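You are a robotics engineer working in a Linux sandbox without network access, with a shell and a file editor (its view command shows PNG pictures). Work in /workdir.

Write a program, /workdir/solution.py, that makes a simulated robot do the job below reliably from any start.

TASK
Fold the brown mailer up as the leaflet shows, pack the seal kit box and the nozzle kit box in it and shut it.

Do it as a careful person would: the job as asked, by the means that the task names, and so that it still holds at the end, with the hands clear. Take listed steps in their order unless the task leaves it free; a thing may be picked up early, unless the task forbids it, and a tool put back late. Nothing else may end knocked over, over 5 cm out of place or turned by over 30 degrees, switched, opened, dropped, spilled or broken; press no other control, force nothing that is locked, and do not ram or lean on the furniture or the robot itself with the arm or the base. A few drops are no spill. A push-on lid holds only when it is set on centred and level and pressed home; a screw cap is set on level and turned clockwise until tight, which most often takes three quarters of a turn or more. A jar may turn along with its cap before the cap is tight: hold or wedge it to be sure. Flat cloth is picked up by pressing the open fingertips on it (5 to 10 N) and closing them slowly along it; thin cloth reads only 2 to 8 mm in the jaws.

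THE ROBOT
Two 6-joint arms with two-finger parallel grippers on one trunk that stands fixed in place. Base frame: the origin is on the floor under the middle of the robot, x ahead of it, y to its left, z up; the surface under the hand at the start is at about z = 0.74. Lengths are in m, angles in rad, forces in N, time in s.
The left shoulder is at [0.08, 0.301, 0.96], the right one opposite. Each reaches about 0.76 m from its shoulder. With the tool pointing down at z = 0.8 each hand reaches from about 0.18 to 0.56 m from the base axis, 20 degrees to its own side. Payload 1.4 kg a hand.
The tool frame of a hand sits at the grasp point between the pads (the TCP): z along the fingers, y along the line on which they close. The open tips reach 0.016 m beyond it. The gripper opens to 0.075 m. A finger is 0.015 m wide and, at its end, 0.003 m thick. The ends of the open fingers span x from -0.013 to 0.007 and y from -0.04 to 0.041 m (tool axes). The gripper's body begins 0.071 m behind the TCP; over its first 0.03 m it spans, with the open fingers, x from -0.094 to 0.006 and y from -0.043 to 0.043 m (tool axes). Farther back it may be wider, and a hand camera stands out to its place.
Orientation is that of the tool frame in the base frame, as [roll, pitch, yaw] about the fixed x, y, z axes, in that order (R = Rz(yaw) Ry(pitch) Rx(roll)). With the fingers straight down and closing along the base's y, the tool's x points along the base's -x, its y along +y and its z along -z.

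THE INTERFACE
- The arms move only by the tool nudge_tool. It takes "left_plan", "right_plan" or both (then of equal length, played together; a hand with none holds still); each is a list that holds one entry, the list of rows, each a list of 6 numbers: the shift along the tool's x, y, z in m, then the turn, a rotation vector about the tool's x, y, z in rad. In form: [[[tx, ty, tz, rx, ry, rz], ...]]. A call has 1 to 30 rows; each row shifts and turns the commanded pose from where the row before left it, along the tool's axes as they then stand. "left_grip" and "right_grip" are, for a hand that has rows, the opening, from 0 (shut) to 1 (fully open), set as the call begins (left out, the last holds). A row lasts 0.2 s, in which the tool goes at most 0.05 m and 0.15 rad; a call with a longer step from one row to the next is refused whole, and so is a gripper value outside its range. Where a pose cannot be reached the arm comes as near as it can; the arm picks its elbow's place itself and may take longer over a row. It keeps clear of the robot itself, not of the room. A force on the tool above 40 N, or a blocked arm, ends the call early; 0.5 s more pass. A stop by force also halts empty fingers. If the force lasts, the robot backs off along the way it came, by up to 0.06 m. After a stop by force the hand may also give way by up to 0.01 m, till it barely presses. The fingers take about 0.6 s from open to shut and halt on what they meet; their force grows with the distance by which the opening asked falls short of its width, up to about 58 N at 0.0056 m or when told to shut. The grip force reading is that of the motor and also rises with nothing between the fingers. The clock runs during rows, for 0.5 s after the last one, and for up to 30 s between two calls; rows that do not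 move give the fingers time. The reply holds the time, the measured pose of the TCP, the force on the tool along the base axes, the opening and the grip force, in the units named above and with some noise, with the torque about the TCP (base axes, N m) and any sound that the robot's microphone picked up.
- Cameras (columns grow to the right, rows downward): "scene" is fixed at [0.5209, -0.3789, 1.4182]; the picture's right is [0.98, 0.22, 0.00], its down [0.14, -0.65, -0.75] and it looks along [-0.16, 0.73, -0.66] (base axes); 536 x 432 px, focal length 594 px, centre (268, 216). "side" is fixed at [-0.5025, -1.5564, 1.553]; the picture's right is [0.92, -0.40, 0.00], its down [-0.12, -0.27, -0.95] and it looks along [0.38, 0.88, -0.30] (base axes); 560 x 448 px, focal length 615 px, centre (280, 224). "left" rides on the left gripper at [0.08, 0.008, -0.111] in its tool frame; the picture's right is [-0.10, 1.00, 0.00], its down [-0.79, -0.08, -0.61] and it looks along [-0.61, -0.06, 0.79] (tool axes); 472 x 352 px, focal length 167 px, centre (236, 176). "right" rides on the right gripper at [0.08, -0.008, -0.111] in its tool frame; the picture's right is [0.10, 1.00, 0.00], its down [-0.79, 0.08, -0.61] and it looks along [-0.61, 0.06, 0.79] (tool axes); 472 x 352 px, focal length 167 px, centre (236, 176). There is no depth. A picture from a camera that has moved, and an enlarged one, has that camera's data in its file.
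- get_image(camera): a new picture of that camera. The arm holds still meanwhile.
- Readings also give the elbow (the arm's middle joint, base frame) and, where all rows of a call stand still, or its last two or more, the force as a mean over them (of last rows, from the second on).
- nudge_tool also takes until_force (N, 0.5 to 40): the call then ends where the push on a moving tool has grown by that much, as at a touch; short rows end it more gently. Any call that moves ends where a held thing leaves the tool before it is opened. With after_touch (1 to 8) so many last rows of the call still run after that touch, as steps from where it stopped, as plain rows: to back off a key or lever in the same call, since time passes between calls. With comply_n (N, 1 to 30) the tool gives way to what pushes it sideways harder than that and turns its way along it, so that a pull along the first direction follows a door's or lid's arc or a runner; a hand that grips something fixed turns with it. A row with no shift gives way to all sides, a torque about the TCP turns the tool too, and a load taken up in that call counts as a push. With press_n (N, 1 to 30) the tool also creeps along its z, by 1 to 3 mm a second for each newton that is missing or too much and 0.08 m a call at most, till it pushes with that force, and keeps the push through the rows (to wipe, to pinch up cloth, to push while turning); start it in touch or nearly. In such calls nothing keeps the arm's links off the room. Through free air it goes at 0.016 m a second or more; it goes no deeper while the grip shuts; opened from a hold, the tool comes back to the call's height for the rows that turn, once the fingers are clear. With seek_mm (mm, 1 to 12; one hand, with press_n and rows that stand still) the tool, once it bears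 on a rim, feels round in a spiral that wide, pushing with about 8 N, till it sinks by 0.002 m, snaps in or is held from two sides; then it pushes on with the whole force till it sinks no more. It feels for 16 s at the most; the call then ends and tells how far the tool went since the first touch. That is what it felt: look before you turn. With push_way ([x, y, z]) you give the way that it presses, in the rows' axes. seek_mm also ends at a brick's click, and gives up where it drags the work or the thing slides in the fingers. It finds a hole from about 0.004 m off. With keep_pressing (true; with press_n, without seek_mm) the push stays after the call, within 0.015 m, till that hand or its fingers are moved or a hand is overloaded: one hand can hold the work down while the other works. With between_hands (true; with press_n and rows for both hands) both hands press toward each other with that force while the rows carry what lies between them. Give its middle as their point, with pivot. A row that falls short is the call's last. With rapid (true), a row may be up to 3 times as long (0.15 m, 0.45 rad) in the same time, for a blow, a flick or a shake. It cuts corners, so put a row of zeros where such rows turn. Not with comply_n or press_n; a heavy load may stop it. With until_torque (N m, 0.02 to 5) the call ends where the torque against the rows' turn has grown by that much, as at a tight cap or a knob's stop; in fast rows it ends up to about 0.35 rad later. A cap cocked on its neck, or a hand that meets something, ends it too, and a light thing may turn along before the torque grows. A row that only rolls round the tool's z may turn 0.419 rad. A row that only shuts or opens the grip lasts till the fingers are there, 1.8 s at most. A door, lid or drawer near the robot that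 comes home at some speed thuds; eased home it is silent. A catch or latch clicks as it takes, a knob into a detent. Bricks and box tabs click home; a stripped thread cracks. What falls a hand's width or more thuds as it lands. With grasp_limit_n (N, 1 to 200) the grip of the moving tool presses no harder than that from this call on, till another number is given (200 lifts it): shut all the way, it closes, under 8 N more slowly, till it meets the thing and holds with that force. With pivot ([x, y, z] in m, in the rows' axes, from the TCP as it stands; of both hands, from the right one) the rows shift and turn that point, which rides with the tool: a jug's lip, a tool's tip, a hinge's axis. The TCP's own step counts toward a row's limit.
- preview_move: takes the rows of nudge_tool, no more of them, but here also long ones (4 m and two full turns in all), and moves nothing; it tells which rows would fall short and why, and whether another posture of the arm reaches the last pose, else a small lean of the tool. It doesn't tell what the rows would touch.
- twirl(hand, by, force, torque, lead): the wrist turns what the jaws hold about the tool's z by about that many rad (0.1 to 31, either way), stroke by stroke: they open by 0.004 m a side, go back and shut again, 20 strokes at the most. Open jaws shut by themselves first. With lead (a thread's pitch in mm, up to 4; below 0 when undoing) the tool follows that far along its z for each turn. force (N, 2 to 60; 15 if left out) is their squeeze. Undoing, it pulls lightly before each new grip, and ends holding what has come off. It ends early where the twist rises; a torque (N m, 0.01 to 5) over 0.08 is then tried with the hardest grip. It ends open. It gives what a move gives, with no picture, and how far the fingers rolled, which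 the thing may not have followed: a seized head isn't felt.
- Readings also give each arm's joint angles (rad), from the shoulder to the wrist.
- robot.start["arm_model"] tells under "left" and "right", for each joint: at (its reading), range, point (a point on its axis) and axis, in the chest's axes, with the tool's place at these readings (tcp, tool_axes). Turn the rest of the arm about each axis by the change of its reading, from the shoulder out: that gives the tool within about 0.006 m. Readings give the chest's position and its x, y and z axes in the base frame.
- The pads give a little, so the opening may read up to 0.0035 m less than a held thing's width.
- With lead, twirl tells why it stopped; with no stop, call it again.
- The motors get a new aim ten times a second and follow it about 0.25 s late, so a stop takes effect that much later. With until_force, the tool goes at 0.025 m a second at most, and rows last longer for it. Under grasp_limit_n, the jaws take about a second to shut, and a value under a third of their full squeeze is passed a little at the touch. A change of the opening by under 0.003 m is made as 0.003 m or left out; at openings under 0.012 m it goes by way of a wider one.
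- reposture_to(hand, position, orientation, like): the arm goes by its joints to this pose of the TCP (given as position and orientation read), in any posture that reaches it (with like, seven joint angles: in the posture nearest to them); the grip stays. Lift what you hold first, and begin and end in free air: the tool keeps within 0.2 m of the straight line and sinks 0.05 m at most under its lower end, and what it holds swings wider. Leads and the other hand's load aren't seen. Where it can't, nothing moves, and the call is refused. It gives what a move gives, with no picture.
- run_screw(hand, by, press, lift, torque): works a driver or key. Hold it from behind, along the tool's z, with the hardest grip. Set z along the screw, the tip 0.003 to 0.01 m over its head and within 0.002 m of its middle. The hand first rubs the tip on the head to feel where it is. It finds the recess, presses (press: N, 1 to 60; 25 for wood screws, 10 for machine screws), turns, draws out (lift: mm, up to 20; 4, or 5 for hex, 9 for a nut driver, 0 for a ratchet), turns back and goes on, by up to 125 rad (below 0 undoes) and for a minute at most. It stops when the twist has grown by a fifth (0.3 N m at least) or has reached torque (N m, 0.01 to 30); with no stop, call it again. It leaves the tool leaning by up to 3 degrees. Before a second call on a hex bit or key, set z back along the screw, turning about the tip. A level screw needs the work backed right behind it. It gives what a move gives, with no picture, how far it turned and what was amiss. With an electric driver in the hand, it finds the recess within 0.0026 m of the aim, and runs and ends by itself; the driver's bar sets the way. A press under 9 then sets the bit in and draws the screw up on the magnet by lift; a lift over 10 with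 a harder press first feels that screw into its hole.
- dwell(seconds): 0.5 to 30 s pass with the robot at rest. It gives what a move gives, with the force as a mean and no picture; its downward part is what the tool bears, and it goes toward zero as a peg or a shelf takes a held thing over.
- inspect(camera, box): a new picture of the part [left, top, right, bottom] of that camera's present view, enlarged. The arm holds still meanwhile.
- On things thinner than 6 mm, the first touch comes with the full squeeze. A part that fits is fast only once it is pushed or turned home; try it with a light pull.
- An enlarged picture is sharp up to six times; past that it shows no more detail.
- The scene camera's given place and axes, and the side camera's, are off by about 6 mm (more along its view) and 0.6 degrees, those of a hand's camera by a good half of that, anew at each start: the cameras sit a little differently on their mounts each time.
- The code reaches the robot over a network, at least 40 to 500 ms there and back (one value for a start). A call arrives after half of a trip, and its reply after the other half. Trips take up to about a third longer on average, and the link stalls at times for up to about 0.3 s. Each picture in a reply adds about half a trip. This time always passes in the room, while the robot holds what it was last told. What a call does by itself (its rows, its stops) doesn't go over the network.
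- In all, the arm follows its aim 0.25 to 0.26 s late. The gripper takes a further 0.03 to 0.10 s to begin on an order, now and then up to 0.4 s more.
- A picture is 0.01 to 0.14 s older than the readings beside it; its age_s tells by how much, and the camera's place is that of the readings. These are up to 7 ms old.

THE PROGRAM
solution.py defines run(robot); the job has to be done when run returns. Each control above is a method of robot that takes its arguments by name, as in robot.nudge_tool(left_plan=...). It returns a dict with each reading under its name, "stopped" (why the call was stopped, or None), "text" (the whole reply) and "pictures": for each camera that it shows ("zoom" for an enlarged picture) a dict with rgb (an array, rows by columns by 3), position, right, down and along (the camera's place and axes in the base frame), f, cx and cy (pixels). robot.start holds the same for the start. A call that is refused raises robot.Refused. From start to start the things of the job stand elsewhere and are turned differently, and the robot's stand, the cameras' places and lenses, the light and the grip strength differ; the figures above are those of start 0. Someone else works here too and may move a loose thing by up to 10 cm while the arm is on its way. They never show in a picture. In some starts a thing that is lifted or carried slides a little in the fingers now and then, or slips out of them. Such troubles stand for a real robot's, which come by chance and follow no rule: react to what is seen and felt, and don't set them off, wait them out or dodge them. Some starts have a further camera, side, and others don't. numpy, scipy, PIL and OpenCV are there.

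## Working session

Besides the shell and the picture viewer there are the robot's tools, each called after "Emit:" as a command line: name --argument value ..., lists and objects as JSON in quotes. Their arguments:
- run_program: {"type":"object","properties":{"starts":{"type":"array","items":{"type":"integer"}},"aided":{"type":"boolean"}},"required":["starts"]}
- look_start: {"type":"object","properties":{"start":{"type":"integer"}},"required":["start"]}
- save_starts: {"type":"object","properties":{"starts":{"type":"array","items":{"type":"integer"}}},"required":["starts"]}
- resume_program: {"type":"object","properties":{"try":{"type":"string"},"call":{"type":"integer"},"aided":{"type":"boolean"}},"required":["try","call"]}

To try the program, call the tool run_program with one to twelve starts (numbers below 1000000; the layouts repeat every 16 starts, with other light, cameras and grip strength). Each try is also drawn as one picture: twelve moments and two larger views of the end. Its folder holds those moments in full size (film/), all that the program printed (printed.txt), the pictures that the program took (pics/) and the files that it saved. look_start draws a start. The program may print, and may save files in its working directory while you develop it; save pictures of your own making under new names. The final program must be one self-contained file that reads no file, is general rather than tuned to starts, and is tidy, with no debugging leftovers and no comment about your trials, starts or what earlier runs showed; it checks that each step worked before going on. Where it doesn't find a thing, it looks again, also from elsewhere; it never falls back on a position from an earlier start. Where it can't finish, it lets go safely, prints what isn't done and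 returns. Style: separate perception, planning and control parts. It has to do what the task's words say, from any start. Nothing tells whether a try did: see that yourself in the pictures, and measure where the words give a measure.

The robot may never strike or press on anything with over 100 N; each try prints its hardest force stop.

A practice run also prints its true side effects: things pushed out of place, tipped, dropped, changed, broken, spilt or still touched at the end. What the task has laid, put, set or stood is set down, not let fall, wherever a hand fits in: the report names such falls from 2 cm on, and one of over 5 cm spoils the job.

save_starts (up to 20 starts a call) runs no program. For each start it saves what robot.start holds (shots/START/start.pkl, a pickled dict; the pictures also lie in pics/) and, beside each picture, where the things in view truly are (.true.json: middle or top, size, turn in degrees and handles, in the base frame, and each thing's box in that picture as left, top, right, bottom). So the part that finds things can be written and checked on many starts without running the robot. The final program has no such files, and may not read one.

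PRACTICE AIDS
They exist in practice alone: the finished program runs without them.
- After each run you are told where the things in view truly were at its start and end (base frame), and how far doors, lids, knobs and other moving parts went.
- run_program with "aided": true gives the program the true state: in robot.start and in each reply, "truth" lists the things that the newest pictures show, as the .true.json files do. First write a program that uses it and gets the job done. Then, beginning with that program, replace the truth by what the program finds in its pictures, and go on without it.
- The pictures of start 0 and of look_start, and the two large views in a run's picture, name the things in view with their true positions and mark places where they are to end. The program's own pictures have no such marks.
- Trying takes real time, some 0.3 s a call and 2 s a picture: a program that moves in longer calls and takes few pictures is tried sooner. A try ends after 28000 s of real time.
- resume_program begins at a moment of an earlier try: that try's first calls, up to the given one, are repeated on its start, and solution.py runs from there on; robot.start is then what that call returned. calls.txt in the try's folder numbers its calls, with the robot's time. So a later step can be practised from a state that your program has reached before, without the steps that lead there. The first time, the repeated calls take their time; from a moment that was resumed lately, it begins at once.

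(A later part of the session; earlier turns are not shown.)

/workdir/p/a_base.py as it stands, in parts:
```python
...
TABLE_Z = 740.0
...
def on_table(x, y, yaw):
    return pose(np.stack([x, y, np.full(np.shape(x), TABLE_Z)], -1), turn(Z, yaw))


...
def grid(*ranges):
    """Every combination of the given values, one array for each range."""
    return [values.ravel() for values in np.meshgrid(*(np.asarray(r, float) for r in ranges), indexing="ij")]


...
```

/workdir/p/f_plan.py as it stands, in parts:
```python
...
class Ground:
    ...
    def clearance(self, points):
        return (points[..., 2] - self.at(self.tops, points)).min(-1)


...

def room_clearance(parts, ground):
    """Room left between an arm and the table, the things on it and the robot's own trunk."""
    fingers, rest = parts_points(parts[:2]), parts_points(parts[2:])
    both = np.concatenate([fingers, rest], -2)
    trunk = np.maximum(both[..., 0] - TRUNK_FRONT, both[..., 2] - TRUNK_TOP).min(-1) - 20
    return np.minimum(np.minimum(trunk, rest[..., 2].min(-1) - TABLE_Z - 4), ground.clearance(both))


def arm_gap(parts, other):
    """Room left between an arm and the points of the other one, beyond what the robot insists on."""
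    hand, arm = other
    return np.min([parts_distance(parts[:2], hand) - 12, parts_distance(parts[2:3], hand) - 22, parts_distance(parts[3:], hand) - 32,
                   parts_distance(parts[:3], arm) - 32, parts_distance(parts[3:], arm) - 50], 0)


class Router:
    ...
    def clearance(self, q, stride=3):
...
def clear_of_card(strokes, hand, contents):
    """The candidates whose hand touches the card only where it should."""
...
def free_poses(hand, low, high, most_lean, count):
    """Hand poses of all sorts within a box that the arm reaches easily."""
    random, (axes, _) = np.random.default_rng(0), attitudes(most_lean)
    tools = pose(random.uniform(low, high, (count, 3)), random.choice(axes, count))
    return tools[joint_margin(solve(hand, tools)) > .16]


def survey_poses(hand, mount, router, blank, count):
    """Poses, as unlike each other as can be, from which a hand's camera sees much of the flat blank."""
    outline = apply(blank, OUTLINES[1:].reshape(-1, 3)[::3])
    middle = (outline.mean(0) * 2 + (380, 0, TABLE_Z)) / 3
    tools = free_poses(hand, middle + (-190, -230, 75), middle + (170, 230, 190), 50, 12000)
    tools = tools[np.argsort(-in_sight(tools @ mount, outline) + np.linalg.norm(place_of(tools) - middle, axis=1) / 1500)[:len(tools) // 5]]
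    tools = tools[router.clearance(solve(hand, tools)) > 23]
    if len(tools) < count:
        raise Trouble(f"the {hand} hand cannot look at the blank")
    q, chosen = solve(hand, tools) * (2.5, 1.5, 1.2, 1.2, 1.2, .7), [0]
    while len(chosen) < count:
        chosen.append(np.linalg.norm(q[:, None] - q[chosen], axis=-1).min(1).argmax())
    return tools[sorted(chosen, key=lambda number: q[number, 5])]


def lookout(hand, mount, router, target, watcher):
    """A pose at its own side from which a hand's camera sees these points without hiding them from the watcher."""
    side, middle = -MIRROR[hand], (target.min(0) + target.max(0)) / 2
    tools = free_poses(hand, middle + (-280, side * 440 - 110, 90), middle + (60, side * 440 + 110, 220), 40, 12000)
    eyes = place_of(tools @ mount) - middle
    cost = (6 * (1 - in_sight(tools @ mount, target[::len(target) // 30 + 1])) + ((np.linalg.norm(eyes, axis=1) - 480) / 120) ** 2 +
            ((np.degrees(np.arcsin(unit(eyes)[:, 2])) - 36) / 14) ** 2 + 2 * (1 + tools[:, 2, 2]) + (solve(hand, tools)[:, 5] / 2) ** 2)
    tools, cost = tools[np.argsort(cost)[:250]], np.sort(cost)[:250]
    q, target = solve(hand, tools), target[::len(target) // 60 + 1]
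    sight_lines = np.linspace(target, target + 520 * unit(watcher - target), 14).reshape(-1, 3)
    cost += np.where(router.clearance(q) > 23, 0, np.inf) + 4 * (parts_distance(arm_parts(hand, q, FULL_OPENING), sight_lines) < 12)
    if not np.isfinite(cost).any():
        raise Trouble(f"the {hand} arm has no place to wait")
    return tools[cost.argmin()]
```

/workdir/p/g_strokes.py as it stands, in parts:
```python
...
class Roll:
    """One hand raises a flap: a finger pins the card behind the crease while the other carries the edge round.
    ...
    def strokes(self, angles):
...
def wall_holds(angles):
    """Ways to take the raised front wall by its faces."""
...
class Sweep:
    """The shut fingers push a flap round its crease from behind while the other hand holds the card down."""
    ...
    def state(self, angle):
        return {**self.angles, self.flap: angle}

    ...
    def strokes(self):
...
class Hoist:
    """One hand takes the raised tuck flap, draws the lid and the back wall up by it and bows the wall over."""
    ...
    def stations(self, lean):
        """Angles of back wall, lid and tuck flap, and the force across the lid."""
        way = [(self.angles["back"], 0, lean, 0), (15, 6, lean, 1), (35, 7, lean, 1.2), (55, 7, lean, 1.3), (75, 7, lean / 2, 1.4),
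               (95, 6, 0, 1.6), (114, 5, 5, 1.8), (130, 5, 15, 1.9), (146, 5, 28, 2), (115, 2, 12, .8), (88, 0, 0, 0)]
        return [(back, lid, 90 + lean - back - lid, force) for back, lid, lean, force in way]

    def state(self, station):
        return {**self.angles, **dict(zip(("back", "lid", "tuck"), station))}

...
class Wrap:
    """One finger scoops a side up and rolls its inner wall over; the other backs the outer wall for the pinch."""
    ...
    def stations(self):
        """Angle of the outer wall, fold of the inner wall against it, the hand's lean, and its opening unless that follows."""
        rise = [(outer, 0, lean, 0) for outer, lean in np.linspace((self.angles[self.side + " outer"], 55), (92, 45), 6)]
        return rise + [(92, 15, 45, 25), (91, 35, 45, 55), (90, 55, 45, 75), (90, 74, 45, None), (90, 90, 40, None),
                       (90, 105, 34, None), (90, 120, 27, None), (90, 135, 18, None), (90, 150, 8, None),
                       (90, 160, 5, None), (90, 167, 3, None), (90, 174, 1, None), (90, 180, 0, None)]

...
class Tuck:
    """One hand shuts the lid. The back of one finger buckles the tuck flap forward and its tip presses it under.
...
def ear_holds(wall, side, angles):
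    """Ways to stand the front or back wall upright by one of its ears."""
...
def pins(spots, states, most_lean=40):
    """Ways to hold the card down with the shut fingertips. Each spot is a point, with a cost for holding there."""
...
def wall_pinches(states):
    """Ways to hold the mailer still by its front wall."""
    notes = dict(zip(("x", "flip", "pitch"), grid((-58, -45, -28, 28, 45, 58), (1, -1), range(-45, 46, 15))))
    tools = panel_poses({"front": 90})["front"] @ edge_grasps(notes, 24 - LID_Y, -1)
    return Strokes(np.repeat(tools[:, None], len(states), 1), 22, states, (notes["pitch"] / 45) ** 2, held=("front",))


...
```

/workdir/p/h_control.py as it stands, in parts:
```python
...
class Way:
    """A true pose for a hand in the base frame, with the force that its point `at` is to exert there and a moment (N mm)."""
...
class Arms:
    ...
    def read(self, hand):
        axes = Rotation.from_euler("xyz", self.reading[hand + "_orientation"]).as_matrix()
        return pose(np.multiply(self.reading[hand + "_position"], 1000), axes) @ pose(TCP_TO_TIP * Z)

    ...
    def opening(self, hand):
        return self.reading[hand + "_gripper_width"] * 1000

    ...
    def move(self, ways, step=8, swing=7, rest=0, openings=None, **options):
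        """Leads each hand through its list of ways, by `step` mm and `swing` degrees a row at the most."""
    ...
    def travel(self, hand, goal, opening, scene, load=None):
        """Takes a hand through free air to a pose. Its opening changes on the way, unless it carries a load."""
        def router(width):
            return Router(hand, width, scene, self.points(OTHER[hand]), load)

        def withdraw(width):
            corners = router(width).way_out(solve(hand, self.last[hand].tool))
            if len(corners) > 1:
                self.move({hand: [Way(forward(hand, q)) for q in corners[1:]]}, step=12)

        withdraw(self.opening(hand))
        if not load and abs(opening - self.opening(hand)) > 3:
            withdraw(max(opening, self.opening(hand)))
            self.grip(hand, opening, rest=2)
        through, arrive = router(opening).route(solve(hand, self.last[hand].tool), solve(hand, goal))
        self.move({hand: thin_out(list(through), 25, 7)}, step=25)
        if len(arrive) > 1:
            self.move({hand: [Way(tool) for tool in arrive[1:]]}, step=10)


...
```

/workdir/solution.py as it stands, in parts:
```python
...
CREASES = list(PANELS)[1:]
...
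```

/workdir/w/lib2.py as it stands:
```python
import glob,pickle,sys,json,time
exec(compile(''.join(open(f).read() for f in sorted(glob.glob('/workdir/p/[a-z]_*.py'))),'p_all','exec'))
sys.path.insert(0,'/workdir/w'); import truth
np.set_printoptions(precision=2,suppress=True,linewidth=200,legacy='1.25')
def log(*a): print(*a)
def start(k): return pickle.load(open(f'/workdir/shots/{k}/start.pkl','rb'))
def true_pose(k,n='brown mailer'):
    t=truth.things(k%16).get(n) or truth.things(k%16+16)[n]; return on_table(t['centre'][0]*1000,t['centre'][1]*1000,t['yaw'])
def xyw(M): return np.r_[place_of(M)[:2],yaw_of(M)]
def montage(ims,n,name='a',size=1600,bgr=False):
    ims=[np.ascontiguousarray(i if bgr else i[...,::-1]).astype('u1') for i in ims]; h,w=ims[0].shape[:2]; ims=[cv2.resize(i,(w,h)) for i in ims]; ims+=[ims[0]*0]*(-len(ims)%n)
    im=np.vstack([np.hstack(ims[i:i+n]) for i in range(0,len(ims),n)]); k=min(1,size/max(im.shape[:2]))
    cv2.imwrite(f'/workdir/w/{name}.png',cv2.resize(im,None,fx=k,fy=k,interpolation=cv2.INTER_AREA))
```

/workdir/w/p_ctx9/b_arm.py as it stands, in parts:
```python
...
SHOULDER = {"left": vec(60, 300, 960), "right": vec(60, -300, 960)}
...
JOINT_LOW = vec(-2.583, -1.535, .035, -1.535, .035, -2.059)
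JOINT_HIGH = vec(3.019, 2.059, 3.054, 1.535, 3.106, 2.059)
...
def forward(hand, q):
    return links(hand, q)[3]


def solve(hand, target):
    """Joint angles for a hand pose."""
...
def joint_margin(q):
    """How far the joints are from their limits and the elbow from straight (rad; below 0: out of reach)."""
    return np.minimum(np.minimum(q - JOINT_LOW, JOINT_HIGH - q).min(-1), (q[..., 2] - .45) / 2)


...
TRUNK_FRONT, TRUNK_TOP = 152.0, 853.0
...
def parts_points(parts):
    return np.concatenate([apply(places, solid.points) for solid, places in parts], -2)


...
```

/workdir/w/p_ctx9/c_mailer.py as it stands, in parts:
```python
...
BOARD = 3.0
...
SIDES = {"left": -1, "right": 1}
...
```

Emit:
run_program --starts '[9,16,21,29]' --aided true

```text
start 9: the program ran to its end; ended at 78 s after 41 calls; force stops 0; side effects: none; picture: runs/066_start9/film.png
truly, at the start (base frame, m): brown mailer middle [0.389, -0.088, 0.741], turned -99.0 degrees; seal kit box middle [0.572, 0.161, 0.75], turned -174.0 degrees; brown mailer inside top [0.393, -0.089, 0.743], turned -99.0 degrees; nozzle kit box middle [0.255, -0.316, 0.75], turned -52.0 degrees; brown mailer right wall top middle [0.365, -0.241, 0.741], turned to -0.0 degrees (shut 90.0, open 0.0); brown mailer right inner wall middle [0.36, -0.275, 0.741], turned to -0.0 degrees (shut 90.0, open 0.0); brown mailer right front ear middle [0.292, -0.182, 0.741], turned to -0.0 degrees (shut 90.0, open 0.0); brown mailer right outer wall middle [0.371, -0.207, 0.741], turned to -0.0 degrees (shut 90.0, open 0.0); brown mailer right back ear middle [0.453, -0.207, 0.741], turned to 0.0 degrees (shut 90.0, open 0.0); brown mailer front wall middle [0.308, -0.075, 0.741], turned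 to 0.0 degrees (shut 90.0, open 0.0); inlet valve middle [0.182, -0.37, 0.753], turned -135.0 degrees; inlet valve middle [0.224, -0.412, 0.753], turned -110.0 degrees; brown mailer back wall middle [0.471, -0.101, 0.741], turned to -0.0 degrees (shut 90.0, open 0.0); inlet valve middle [0.267, -0.455, 0.753], turned -85.0 degrees; brown mailer right lid wing middle [0.536, -0.213, 0.741], turned to 0.0 degrees (shut 90.0, open 0.0); brown mailer left front ear middle [0.325, 0.031, 0.741], turned to -0.0 degrees (shut 90.0, open 0.0)
truly, at the end (base frame, m): brown mailer middle [0.389, -0.088, 0.741], turned -99.0 degrees; seal kit box middle [0.572, 0.161, 0.75], turned -174.0 degrees; brown mailer inside top [0.393, -0.089, 0.743], turned -99.0 degrees; nozzle kit box middle [0.255, -0.316, 0.75], turned -52.0 degrees; leaflet middle [0.34, -0.662, 0.873], turned -135.0 degrees; brown mailer left inner wall middle [0.419, 0.098, 0.741], turned to -0.0 degrees (shut 90.0, open 0.0); inlet valve middle [0.267, -0.455, 0.753], turned -85.0 degrees; brown mailer left wall top middle [0.413, 0.065, 0.741], turned to -0.0 degrees (shut 90.0, open 0.0); leaflet middle [0.696, -0.336, 0.873], turned -137.0 degrees; brown mailer right inner wall middle [0.36, -0.275, 0.741], turned to -0.0 degrees (shut 90.0, open 0.0); brown mailer left outer wall middle [0.408, 0.03, 0.741], turned to -0.0 degrees (shut 90.0, open 0.0); inlet valve middle [0.224, -0.412, 0.753], turned -110.0 degrees; brown mailer left front ear middle [0.325, 0.031, 0.741], turned to -0.0 degrees (shut 90.0, open 0.0); brown mailer right wall top middle [0.365, -0.241, 0.741], turned to -0.0 degrees (shut 90.0, open 0.0); brown mailer right back ear middle [0.453, -0.207, 0.741], turned to 0.0 degrees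 (shut 90.0, open 0.0); brown mailer left back ear middle [0.487, 0.005, 0.741], turned to 0.0 degrees (shut 90.0, open 0.0)
truly, parts that move: brown mailer right wall top turns from 90 (shut) to 0 (open) degrees: -0 at the start, -0 to -0 on the way, -0 at the end; brown mailer right inner wall turns from 90 (shut) to 0 (open) degrees: -0 at the start, -0 to -0 on the way, -0 at the end; brown mailer right front ear turns from 90 (shut) to 0 (open) degrees: -0 at the start, -0 to -0 on the way, -0 at the end; brown mailer right outer wall turns from 90 (shut) to 0 (open) degrees: -0 at the start, -0 to -0 on the way, -0 at the end; brown mailer right back ear turns from 90 (shut) to 0 (open) degrees: 0 at the start, 0 to 0 on the way, 0 at the end; brown mailer front wall turns from 90 (shut) to 0 (open) degrees: 0 at the start, 0 to 0 on the way, 0 at the end; brown mailer back wall turns from 90 (shut) to 0 (open) degrees: -0 at the start, -0 to -0 on the way, -0 at the end; brown mailer right lid wing turns from 90 (shut) to 0 (open) degrees: 0 at the start, 0 to 0 on the way, 0 at the end

start 16: the program ran to its end; ended at 28 s after 12 calls; force stops 0; side effects: none; picture: runs/066_start16/film.png
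truly, at the start (base frame, m): brown mailer middle [0.406, 0.284, 0.741], turned -25.0 degrees; seal kit box middle [0.231, 0.576, 0.75], turned 82.0 degrees; brown mailer inside top [0.408, 0.288, 0.743], turned -25.0 degrees; nozzle kit box middle [0.239, 0.028, 0.75], turned 35.0 degrees; brown mailer left wall top middle [0.266, 0.349, 0.741], turned to -0.0 degrees (shut 90.0, open 0.0); brown mailer left inner wall middle [0.235, 0.363, 0.741], turned to -0.0 degrees (shut 90.0, open 0.0); brown mailer left outer wall middle [0.297, 0.334, 0.741], turned to -0.0 degrees (shut 90.0, open 0.0); port cap middle [0.322, -0.073, 0.751], turned -90.0 degrees; brown mailer left back ear middle [0.343, 0.403, 0.741], turned to 0.0 degrees (shut 90.0, open 0.0); brown mailer left front ear middle [0.274, 0.255, 0.741], turned to -0.0 degrees (shut 90.0, open 0.0); inlet valve middle [0.39, -0.083, 0.753], turned -90.0 degrees; port cap middle [0.322, -0.135, 0.751], turned -90.0 degrees; brown mailer left lid wing middle [0.384, 0.475, 0.741], turned to 0.0 degrees (shut 90.0, open 0.0); brown mailer back wall middle [0.441, 0.359, 0.741], turned to -0.0 degrees (shut 90.0, open 0.0); inlet valve middle [0.45, -0.083, 0.753], turned -65.0 degrees; brown mailer front wall middle [0.372, 0.209, 0.741], turned to 0.0 degrees (shut 90.0, open 0.0)
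truly, at the end (base frame, m): brown mailer middle [0.406, 0.284, 0.741], turned -25.0 degrees; seal kit box middle [0.231, 0.576, 0.75], turned 82.0 degrees; brown mailer inside top [0.408, 0.288, 0.743], turned -25.0 degrees; nozzle kit box middle [0.239, 0.028, 0.75], turned 35.0 degrees; port cap middle [0.322, -0.073, 0.751], turned -90.0 degrees; inlet valve middle [0.39, -0.083, 0.753], turned -90.0 degrees; brown mailer left front ear middle [0.274, 0.255, 0.741], turned to -0.0 degrees (shut 90.0, open 0.0); port cap middle [0.322, -0.135, 0.751], turned -90.0 degrees; brown mailer left inner wall middle [0.235, 0.363, 0.741], turned to -0.0 degrees (shut 90.0, open 0.0); brown mailer left wall top middle [0.266, 0.349, 0.741], turned to -0.0 degrees (shut 90.0, open 0.0); inlet valve middle [0.45, -0.083, 0.753], turned -65.0 degrees; brown mailer left outer wall middle [0.297, 0.334, 0.741], turned to -0.0 degrees (shut 90.0, open 0.0); port cap middle [0.322, -0.197, 0.751], turned -90.0 degrees; inlet valve middle [0.51, -0.083, 0.753], turned -40.0 degrees; brown mailer front wall middle [0.372, 0.209, 0.741], turned to 0.0 degrees (shut 90.0, open 0.0); brown mailer right front ear middle [0.47, 0.165, 0.741], turned to -0.0 degrees (shut 90.0, open 0.0)
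truly, parts that move: brown mailer left wall top turns from 90 (shut) to 0 (open) degrees: -0 at the start, -0 to -0 on the way, -0 at the end; brown mailer left inner wall turns from 90 (shut) to 0 (open) degrees: -0 at the start, -0 to -0 on the way, -0 at the end; brown mailer left outer wall turns from 90 (shut) to 0 (open) degrees: -0 at the start, -0 to -0 on the way, -0 at the end; brown mailer left back ear turns from 90 (shut) to 0 (open) degrees: 0 at the start, 0 to 0 on the way, 0 at the end; brown mailer left front ear turns from 90 (shut) to 0 (open) degrees: -0 at the start, -0 to -0 on the way, -0 at the end; brown mailer left lid wing turns from 90 (shut) to 0 (open) degrees: 0 at the start, 0 to 0 on the way, 0 at the end; brown mailer back wall turns from 90 (shut) to 0 (open) degrees: -0 at the start, -0 to -0 on the way, -0 at the end; brown mailer front wall turns from 90 (shut) to 0 (open) degrees: 0 at the start, 0 to 0 on the way, 0 at the end

start 21: the program ran to its end; ended at 79 s after 42 calls; force stops 0; side effects: none; picture: runs/066_start21/film.png
truly, at the start (base frame, m): brown mailer middle [0.436, -0.169, 0.741], turned -129.0 degrees; seal kit box middle [0.695, -0.013, 0.75], turned 29.0 degrees; brown mailer inside top [0.439, -0.171, 0.743], turned -129.0 degrees; nozzle kit box middle [0.397, -0.498, 0.75], turned -132.0 degrees; port cap middle [0.168, -0.5, 0.751], turned -135.0 degrees; port cap middle [0.124, -0.544, 0.751], turned -135.0 degrees; inlet valve middle [0.253, -0.511, 0.753], turned -135.0 degrees; port cap middle [0.212, -0.456, 0.751], turned -135.0 degrees; port cap middle [0.08, -0.588, 0.751], turned -135.0 degrees; inlet valve middle [0.295, -0.554, 0.753], turned -110.0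 degrees; port cap middle [0.036, -0.631, 0.751], turned -135.0 degrees; inlet valve middle [0.338, -0.596, 0.753], turned -85.0 degrees; outlet valve middle [0.09, -0.759, 0.753], turned -110.0 degrees; outlet valve middle [0.133, -0.801, 0.753], turned -85.0 degrees; brown mailer right inner wall middle [0.318, -0.316, 0.741], turned to -0.0 degrees (shut 90.0, open 0.0); leaflet middle [0.411, -0.804, 0.873], turned -135.0 degrees
truly, at the end (base frame, m): brown mailer middle [0.436, -0.169, 0.741], turned -129.0 degrees; seal kit box middle [0.695, -0.013, 0.75], turned 29.0 degrees; brown mailer inside top [0.439, -0.171, 0.743], turned -129.0 degrees; nozzle kit box middle [0.397, -0.498, 0.75], turned -132.0 degrees; inlet valve middle [0.295, -0.554, 0.753], turned -110.0 degrees; inlet valve middle [0.338, -0.596, 0.753], turned -85.0 degrees; inlet valve middle [0.253, -0.511, 0.753], turned -135.0 degrees; port cap middle [0.212, -0.456, 0.751], turned -135.0 degrees; port cap middle [0.168, -0.5, 0.751], turned -135.0 degrees; port cap middle [0.124, -0.544, 0.751], turned -135.0 degrees; leaflet middle [0.411, -0.804, 0.873], turned -135.0 degrees; brown mailer right inner wall middle [0.318, -0.316, 0.741], turned to -0.0 degrees (shut 90.0, open 0.0); brown mailer left front ear middle [0.44, -0.034, 0.741], turned to -0.0 degrees (shut 90.0, open 0.0); port cap middle [0.08, -0.588, 0.751], turned -135.0 degrees; brown mailer right wall top middle [0.34, -0.29, 0.741], turned to -0.0 degrees (shut 90.0, open 0.0); brown mailer right lid wing middle [0.502, -0.35, 0.741], turned to 0.0 degrees (shut 90.0, open 0.0)
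truly, parts that move: brown mailer right inner wall turns from 90 (shut) to 0 (open) degrees: -0 at the start, -0 to -0 on the way, -0 at the end; brown mailer right wall top turns from 90 (shut) to 0 (open) degrees: -0 at the start, -0 to -0 on the way, -0 at the end; brown mailer right back ear turns from 90 (shut) to 0 (open) degrees: 0 at the start, 0 to 0 on the way, 0 at the end; brown mailer right lid wing turns from 90 (shut) to 0 (open) degrees: 0 at the start, 0 to 0 on the way, 0 at the end; brown mailer front wall turns from 90 (shut) to 0 (open) degrees: 0 at the start, 0 to 0 on the way, 0 at the end; brown mailer left front ear turns from 90 (shut) to 0 (open) degrees: -0 at the start, -0 to -0 on the way, -0 at the end; brown mailer right front ear turns from 90 (shut) to 0 (open) degrees: -0 at the start, -0 to -0 on the way, -0 at the end; brown mailer left outer wall turns from 90 (shut) to 0 (open) degrees: -0 at the start, -0 to -0 on the way, -0 at the end

start 29: the program ran to its end; ended at 1 s after 3 calls; force stops 0; side effects: none; picture: runs/066_start29/film.png
truly, at the start (base frame, m): brown mailer middle [0.456, -0.078, 0.741], turned -127.0 degrees; seal kit box middle [0.73, -0.025, 0.75], turned -105.0 degrees; brown mailer inside top [0.459, -0.08, 0.743], turned -127.0 degrees; nozzle kit box middle [0.389, -0.31, 0.75], turned 76.0 degrees; brown mailer front wall middle [0.39, -0.028, 0.741], turned to 0.0 degrees (shut 90.0, open 0.0); brown mailer right front ear middle [0.327, -0.115, 0.741], turned to -0.0 degrees (shut 90.0, open 0.0); brown mailer left front ear middle [0.455, 0.057, 0.741], turned to -0.0 degrees (shut 90.0, open 0.0); brown mailer right inner wall middle [0.343, -0.229, 0.741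], turned to -0.0 degrees (shut 90.0, open 0.0); brown mailer right wall top middle [0.364, -0.202, 0.741], turned to -0.0 degrees (shut 90.0, open 0.0); port cap middle [0.211, -0.315, 0.751], turned -135.0 degrees; brown mailer right outer wall middle [0.384, -0.174, 0.741], turned to -0.0 degrees (shut 90.0, open 0.0); inlet valve middle [0.252, -0.37, 0.753], turned -135.0 degrees; brown mailer right back ear middle [0.457, -0.213, 0.741], turned to 0.0 degrees (shut 90.0, open 0.0); inlet valve middle [0.295, -0.412, 0.753], turned -110.0 degrees; brown mailer left outer wall middle [0.528, 0.018, 0.741], turned to -0.0 degrees (shut 90.0, open 0.0); port cap middle [0.168, -0.359, 0.751], turned -135.0 degrees
truly, at the end (base frame, m): brown mailer middle [0.456, -0.078, 0.741], turned -127.0 degrees; seal kit box middle [0.73, -0.025, 0.75], turned -105.0 degrees; brown mailer inside top [0.459, -0.08, 0.743], turned -127.0 degrees; nozzle kit box middle [0.389, -0.31, 0.75], turned 76.0 degrees; brown mailer front wall middle [0.39, -0.028, 0.741], turned to 0.0 degrees (shut 90.0, open 0.0); brown mailer right front ear middle [0.327, -0.115, 0.741], turned to -0.0 degrees (shut 90.0, open 0.0); brown mailer left front ear middle [0.455, 0.057, 0.741], turned to -0.0 degrees (shut 90.0, open 0.0); brown mailer right inner wall middle [0.343, -0.229, 0.741], turned to -0.0 degrees (shut 90.0, open 0.0); brown mailer right wall top middle [0.364, -0.202, 0.741], turned to -0.0 degrees (shut 90.0, open 0.0); port cap middle [0.211, -0.315, 0.751], turned -135.0 degrees; brown mailer right outer wall middle [0.384, -0.174, 0.741], turned to -0.0 degrees (shut 90.0, open 0.0); inlet valve middle [0.252, -0.37, 0.753], turned -135.0 degrees; brown mailer right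 back ear middle [0.457, -0.213, 0.741], turned to 0.0 degrees (shut 90.0, open 0.0); inlet valve middle [0.295, -0.412, 0.753], turned -110.0 degrees; brown mailer left outer wall middle [0.528, 0.018, 0.741], turned to -0.0 degrees (shut 90.0, open 0.0); port cap middle [0.168, -0.359, 0.751], turned -135.0 degrees
truly, parts that move: brown mailer front wall turns from 90 (shut) to 0 (open) degrees: 0 at the start, 0 to 0 on the way, 0 at the end; brown mailer right front ear turns from 90 (shut) to 0 (open) degrees: -0 at the start, -0 to -0 on the way, -0 at the end; brown mailer left front ear turns from 90 (shut) to 0 (open) degrees: -0 at the start, -0 to -0 on the way, -0 at the end; brown mailer right inner wall turns from 90 (shut) to 0 (open) degrees: -0 at the start, -0 to -0 on the way, -0 at the end; brown mailer right wall top turns from 90 (shut) to 0 (open) degrees: -0 at the start, -0 to -0 on the way, -0 at the end; brown mailer right outer wall turns from 90 (shut) to 0 (open) degrees: -0 at the start, -0 to -0 on the way, -0 at the end; brown mailer right back ear turns from 90 (shut) to 0 (open) degrees: 0 at the start, 0 to 0 on the way, 0 at the end; brown mailer left outer wall turns from 90 (shut) to 0 (open) degrees: -0 at the start, -0 to -0 on the way, -0 at the end
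```

```bash
cd /workdir; for d in $(ls -d runs/* | tail -4); do echo $d; cat $d/log.txt | cut -c1-200; done
```

```text
runs/066_start16
  sight left True 214 0.98 [4.9 0.5]
  sight left True 158 0.95 [6.  0.3]
  sight left True 298 1.0 [4.9 0.6]
   ! 11 left hand out of reach, approached as far as the arm can: row 7 (row 7: the arm would meet the robot's body; short by 0.01 m and 0.087 rad)
   ! 12 left hand out of reach, approached as far as the arm can: row 2 (row 2: the arm would meet the robot's body; short by 0.036 m and 0.122 rad)
ABORT an arm could not follow its way
took 18.36
runs/066_start21
  sight left True 276 0.99 [15.5  0.5]
  sight left True 180 0.98 [5.6 0.5]
  sight left True 266 0.99 [8.1 0.4]
  sight left True 266 0.95 [4.8 0.4]
  sight left True 221 1.0 [4.7 0.3]
  sight left True 185 0.98 [6.5 0.2]
  sight left True 248 1.0 [5.9 0.4]
  sight left True 302 0.99 [4.9 0.4]
residuals [0.6 0.7 1.  1.1 0.7 1.  1.4 0.5 0.8]
  sight right True 231 0.98 [9.9 0.4]
  sight right True 241 0.98 [1.8 0.4]
  sight right True 204 0.99 [2.6 0.2]
  sight right True 186 0.97 [6.4 0.8]
  sight right True 264 0.96 [2.5 0.3]
  sight right True 206 0.99 [2.2 0.6]
  sight right True 278 0.98 [2.3 0.2]
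  sight right True 245 0.94 [1.8 0.3]
residuals [0.6 1.7 0.9 1.3 1.2 0.7 1.4 1.1 1.1]
scene True 303 [5.7 0.3]
seal kit box 0.46 0.95 [691.2 -13.8  30. ] [698.6 -13.5  29.5]
nozzle kit box 0.66 0.99 [ 401.2 -496.2   50. ] [ 401.2 -495.5   48. ]
survey took 52.71 sim 77.0
frame [4.5 1.1 0.3]
seal kit box error [-1.5 -2.7] 0.17
nozzle kit box error [ 0.3 -2.7] -0.33
SAVED survey call 42 mailer [ 440.5 -167.9 -128.7]
{'left': array([ -0. ,  -0.4,  -3.5,   2.9, -16. ]), 'right': array([ -0. ,   0.4,  -2. ,  -1.1, -17.8])}
took 52.72
runs/066_start29
ABORT the right hand has no clear way in or out
took 2.8
runs/066_start9
  sight left True 217 0.99 [21.6  1.8]
  sight left True 173 0.98 [5.1 0.5]
  sight left True 297 0.98 [0.7 0.2]
  sight left True 296 0.98 [1.  0.3]
  sight left True 283 0.97 [4.4 0.3]
  sight left True 211 1.0 [1.7 0.3]
  sight left True 217 0.97 [2.9 0.2]
  sight left True 302 1.0 [2.9 0.3]
residuals [1.3 0.9 1.5 1.3 1.2 1.1 0.8 0.7 1.3]
  sight right True 175 0.98 [17.5  1.7]
  sight right True 284 1.0 [4.2 0.5]
  sight right True 272 0.98 [7.  0.5]
  sight right True 298 1.0 [8.1 0.3]
  sight right True 303 0.99 [7.6 0.3]
  sight right True 262 1.0 [4.7 0.6]
  sight right True 262 0.99 [9.7 0.2]
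  sight right True 305 1.0 [7.5 0.3]
residuals [1.  1.3 1.1 1.2 1.1 0.9 2.  1.1 1.2]
scene True 303 [7.  0.4]
seal kit box 0.58 0.94 [573.8 163.8  10. ] [575.6 165.7   6.5]
nozzle kit box 0.77 0.98 [ 266.2 -311.2  130. ] [ 266.7 -313.4  128.5]
survey took 54.74 sim 75.9
frame [7.9 3.3 0.7]
seal kit box error [1.5 0.5] -0.17
nozzle kit box error [0.  1.4] -0.17
SAVED survey call 41 mailer [397.  -84.8 -98.1]
{'left': array([-0.1, -0.8, -0.2,  3. , -5.6]), 'right': array([ -0.1,   0.9,  -2.7,   1.1, -18.5])}
took 54.75
```

```bash
cd /workdir; ls runs/066_start16; tail -4 runs/066_start16/calls.txt | cut -c1-300; cat src/geom.py | head -40; python3 - <<'E'
exec(open('/workdir/w/lib2.py').read())
s=start(29); print(s['right_joint angles'],s['left_joint angles'])
E
```

```text
calls.txt
film
film.png
log.txt
pics
printed.txt
solution.py
9 22.5 s nudge_tool
10 22.9 s inspect
11 26.1 s nudge_tool
12 27.6 s nudge_tool
from scipy.spatial import cKDTree
def _box(lo,hi,st=8):
    g=np.stack(np.meshgrid(*[np.linspace(a,b,max(2,int((b-a)/st)+1)) for a,b in zip(lo,hi)],indexing='ij'),-1).reshape(-1,3)
    return g[(np.isclose(g,lo)|np.isclose(g,hi)).any(1)]
def _cyl(a,b,r,st=8):
    a=np.array(a,float);b=np.array(b,float); d=b-a; L=np.linalg.norm(d); u=np.cross(d,[.3,.5,.7]); u/=np.linalg.norm(u); v=np.cross(d/L,u); o=[]
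    for t in np.linspace(0,1,int(L/st)+2):
        for rr in ([r] if 0<t<1 else np.arange(r,0,-st)):
            o+=[a+d*t+rr*(u*np.cos(k)+v*np.sin(k)) for k in np.linspace(0,2*np.pi,int(6.3*rr/st)+3)[:-1]]
    return np.array(o)
def _finger():
    o=[]
    for z in np.r_[np.arange(16,-20,-2.5),np.arange(-21,-72,-5)]:
        xb=np.interp(-z,[-16,30,47,57,71],[-6,-44,-63,-94,-94]); t=np.interp(-z,[-16,15,66],[2.3,7.5,21])
        for x in np.linspace(6.3,xb,int((6.3-xb)/4)+2): o+=[(x,0,z),(x,t,z)]
        for y in np.linspace(0,t,int(t/4)+2): o+=[(6.3,y,z),(xb,y,z)]
    return np.array(o)
FING=_finger()
BODY=np.vstack([_box((-94,-43,-101),(6,43,-71)),_cyl((-44,0,-100),(-44,0,-195),29),_box((-94,-10,-130),(-73,10,-100))])
CAMP=np.vstack([_box((72,-14,-134),(102,14,-104)),_cyl((-15,0,-125),(80,0,-119),5)])
def hand_pts(h,w):
    return {'f':np.vstack([FING+[0,w*500,0],(FING+[0,w*500,0])*[1,-1,1]])/1000,'b':BODY/1000,'c':(CAMP+[0,8 if h=='left' else -8,0])/1000}
WRIST=np.vstack([_cyl((8,0,0),(70,0,0),29),_box((20,-30,0),(50,30,74)),_cyl((0,-35,74),(0,35,74),32)])/1000
FORE=np.vstack([_cyl((0,-40,0),(0,40,0),40),_cyl((50,0,58),(245,0,60),27),_cyl((0,0,0),(60,0,58),35)])/1000
UPPER=_cyl((0,0,0),(0,0,264),36,12)/1000
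def arm_pts(h,p,R,w):
    q=ik(h,p,R)[0]; s=1 if h=='right' else -1; _,_,pts=fk(h,q); A=Rz(s*q[0]); B=A@Ry(q[1]+q[2]+q[3]-np.pi)
    d={k:p+v@R.T for k,v in hand_pts(h,w).items()}
    d['w']=pts[3]+WRIST@B.T; d['fo']=pts[1]+FORE@(A@Ry(q[1]+q[2]-np.pi/2)).T; d['u']=pts[0]+UPPER@(A@Ry(q[1])).T
    return d
[0.197, 0.131, 0.0, 1.503, 1.504, 1.566, 0.197] [0.813, 0.38, 0.0, 1.478, 1.271, 1.576, 0.81]
```

View /workdir/runs/066_start16/film.png

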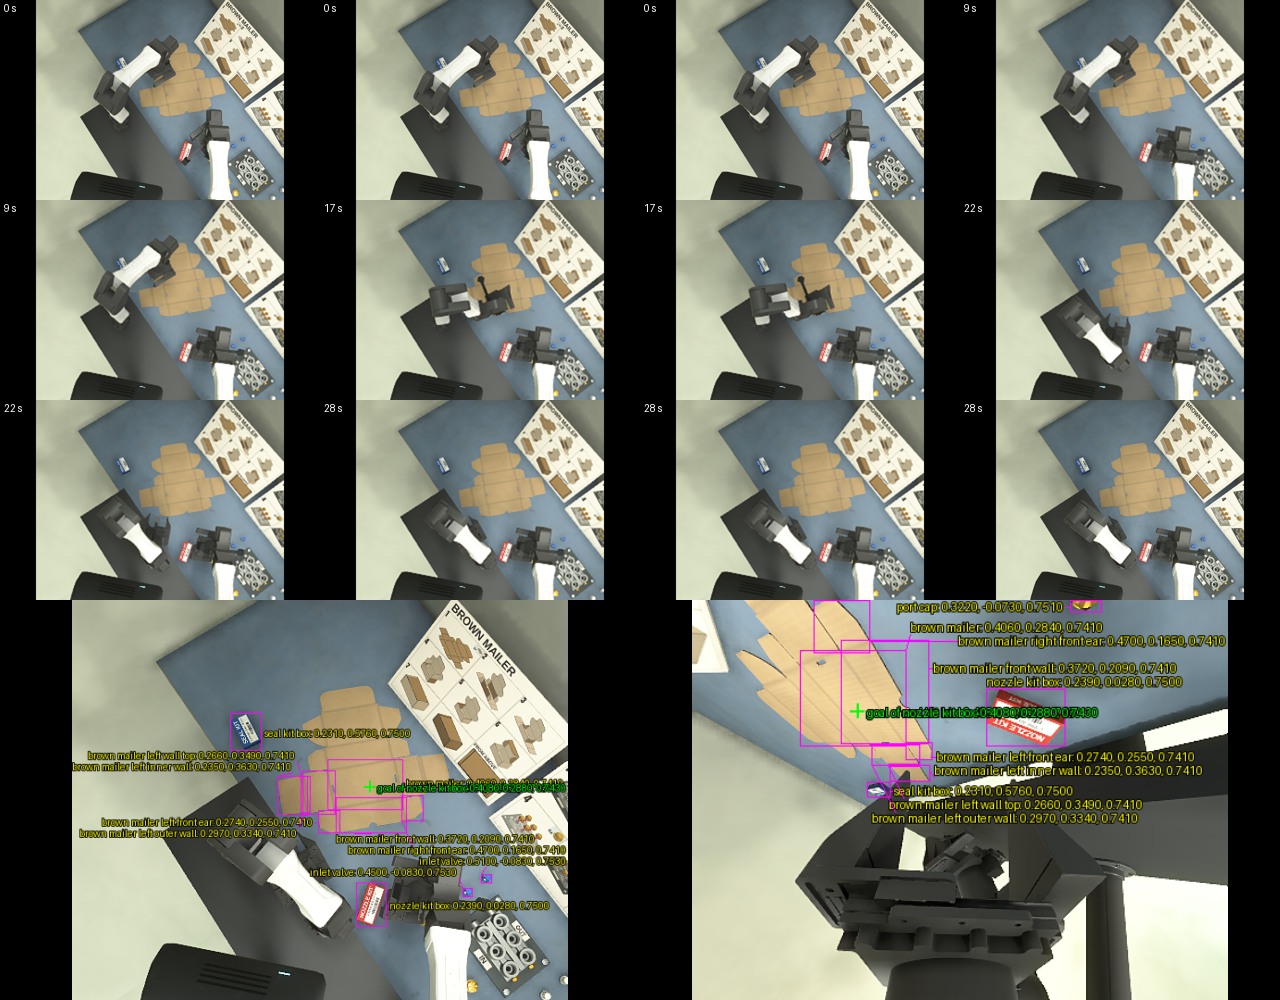

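```bash
cd /workdir && python3 - <<'E'
s=open('p/f_plan.py').read()
a=s.index("def room_clearance("); b=s.index("def arm_gap(")
s=s[:a]+'''def room_clearance(parts, ground):
    """Room left between an arm and the table, the things on it and the robot's own trunk, columns and mast."""
    fingers, palm, wrist, forearm = parts_points(parts[:2]), *(parts_points([part]) for part in parts[2:])
    every, hand = np.concatenate([fingers, palm, wrist, forearm], -2), np.concatenate([fingers, palm], -2)
    return np.min([np.maximum(every[..., 0] - TRUNK_FRONT, every[..., 2] - TRUNK_TOP).min(-1) - 20,
                   np.hypot(hand[..., 0] - SHOULDER["left"][0], np.abs(hand[..., 1]) - SHOULDER["left"][1]).min(-1) - 95,
                   np.hypot(every[..., 0], every[..., 1]).min(-1) - 70,
                   every[..., fingers.shape[-2]:, 2].min(-1) - TABLE_Z - 4, ground.clearance(every)], 0)


'''+s[b:]
s=s.replace("tools = free_poses(hand, middle + (-190, -230, 75), middle + (170, 230, 190), 50, 12000)","tools = free_poses(hand, (250, middle[1] - 230, TABLE_Z + 75), middle + (170, 230, 190), 50, 12000)")
s=s.replace("tools = free_poses(hand, middle + (-280, side * 440 - 110, 90), middle + (60, side * 440 + 110, 220), 40, 12000)","tools = free_poses(hand, (210, middle[1] + side * 440 - 110, TABLE_Z + 110), (480, middle[1] + side * 440 + 110, TABLE_Z + 240), 40, 12000)")
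open('p/f_plan.py','w').write(s)
s=open('p/h_control.py').read()
s=s.replace('''        withdraw(self.opening(hand))
''','''        q = solve(hand, self.last[hand].tool)
        if joint_margin(q) < .06:
            self.move({hand: [Way(forward(hand, np.clip(q, JOINT_LOW + (.07, .07, .6, .07, .07, .07), JOINT_HIGH - .07)))]})
        withdraw(self.opening(hand))
''')
open('p/h_control.py','w').write(s)
E
cat > w/t13.py <<'E'
exec(open('/workdir/w/lib2.py').read())
A=dict.fromkeys(CREASES,0.)
def T(name,st):
    t=time.time(); c=clear_of_card(st,'right',np.zeros((0,3))); print(name,st.tools.shape[:2],len(c),f'{time.time()-t:.1f}s',c.cost.min().round(2) if len(c) else None); return c
R={}
R['front']=T('front',Roll('front',63.1,(-60,-40,40,60),52,140,('floor','front')).strokes(A)); A['front']=82
R['tuck']=T('tuck',Roll('tuck',57,(-35,0,35),50,140,('lid','tuck')).strokes(A)); A['tuck']=82
h=Hoist(dict(A)); st=h.strokes(0)+h.strokes(12)+h.strokes(-10); R['hoist']=T('hoist',st)
T('pins',pins([(s*x,y,BOARD,0) for s in(1,-1) for x in(130,138) for y in(-32,-18)],st.states[6:10])); A.update(back=82,tuck=0)
for w,y in(('front',-104),('back',104)):
    t=time.time(); st=Sweep(w,((60,y),(-60,y),(25,y),(-25,y)),148,dict(A)).strokes(); print(time.time()-t); R['press '+w]=T(w,st); A[w]=86
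T('pins',pins([(s*x,yy,3,0) for s in(1,-1) for x in(130,140) for yy in(-32,-18,0,18,32)],st.states[1::2]))
for name in ('left back ear','right back ear','right front ear','left front ear'):
    s=SIDES[name.split()[0]]; y=-1 if 'front' in name else 1
    st=Sweep(name,((s*122,63*y),(s*122,70*y)),140,dict(A)).strokes(); R[name]=T(name,st); A[name]=90
    T('pins',pins([(-s*x,yy,3,x/200) for x in(35,55,70) for yy in (-20,-5,10)],st.states[1::2]))
A.update({'left outer':15,'right outer':15})
R['stand']=T('stand',ear_holds('back','left',A))
for side in SIDES:
    w=Wrap(side,dict(A)); st=w.strokes(); R['wrap '+side]=T('wrap',st); T('pinch',wall_pinches(st.states[2::3])); A.update(w.state(w.stations()[-1]))
R['carry']=T('hold',wall_holds(A))
for side,s in SIDES.items():
    st=Sweep(side+' wing',((s*119,156),(s*122,166)),140,dict(A)).strokes(); R[side+' wing']=T('wing',st); A[side+' wing']=90
R['lid']=T('lid',Tuck(dict(A)).strokes())
x,y,w=grid(np.arange(280,500,20),np.arange(-240,361,20),np.arange(-200,21,10)); P=on_table(x,y,w)
pickle.dump({k:(v.tools,v.cost) for k,v in R.items()},open('w/R.pkl','wb'))
E
python3 w/t13.py
```

```text
front (144, 6) 56 0.2s 0.0
tuck (108, 6) 87 0.0s 0.0
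hoist (90, 13) 90 0.1s 0.0
pins (4608, 4) 519 0.6s 0.44
0.5486881732940674
front (14592, 6) 9039 6.0s 0.06
0.5482711791992188
back (14592, 6) 3685 3.3s 0.81
pins (11520, 3) 1113 1.7s 0.2
left back ear (4320, 6) 250 0.8s 0.56
pins (5184, 3) 441 0.8s 0.18
right back ear (4176, 6) 234 0.8s 0.6
pins (5184, 3) 326 0.8s 0.18
right front ear (4176, 6) 774 1.1s 0.06
pins (5184, 3) 315 0.8s 0.18
left front ear (4320, 6) 812 1.2s 0.02
pins (5184, 3) 179 0.7s 0.18
stand (100, 5) 7 0.0s 0.27
wrap (442, 13) 27 0.1s 0.82
pinch (84, 4) 24 0.0s 0.0
wrap (442, 13) 26 0.1s 0.82
pinch (84, 4) 19 0.0s 0.0
hold (40, 4) 32 0.0s 0.08
wing (4320, 6) 3200 1.8s 0.02
wing (4176, 6) 3105 1.6s 0.06
lid (42, 19) 42 0.1s 0.0
```

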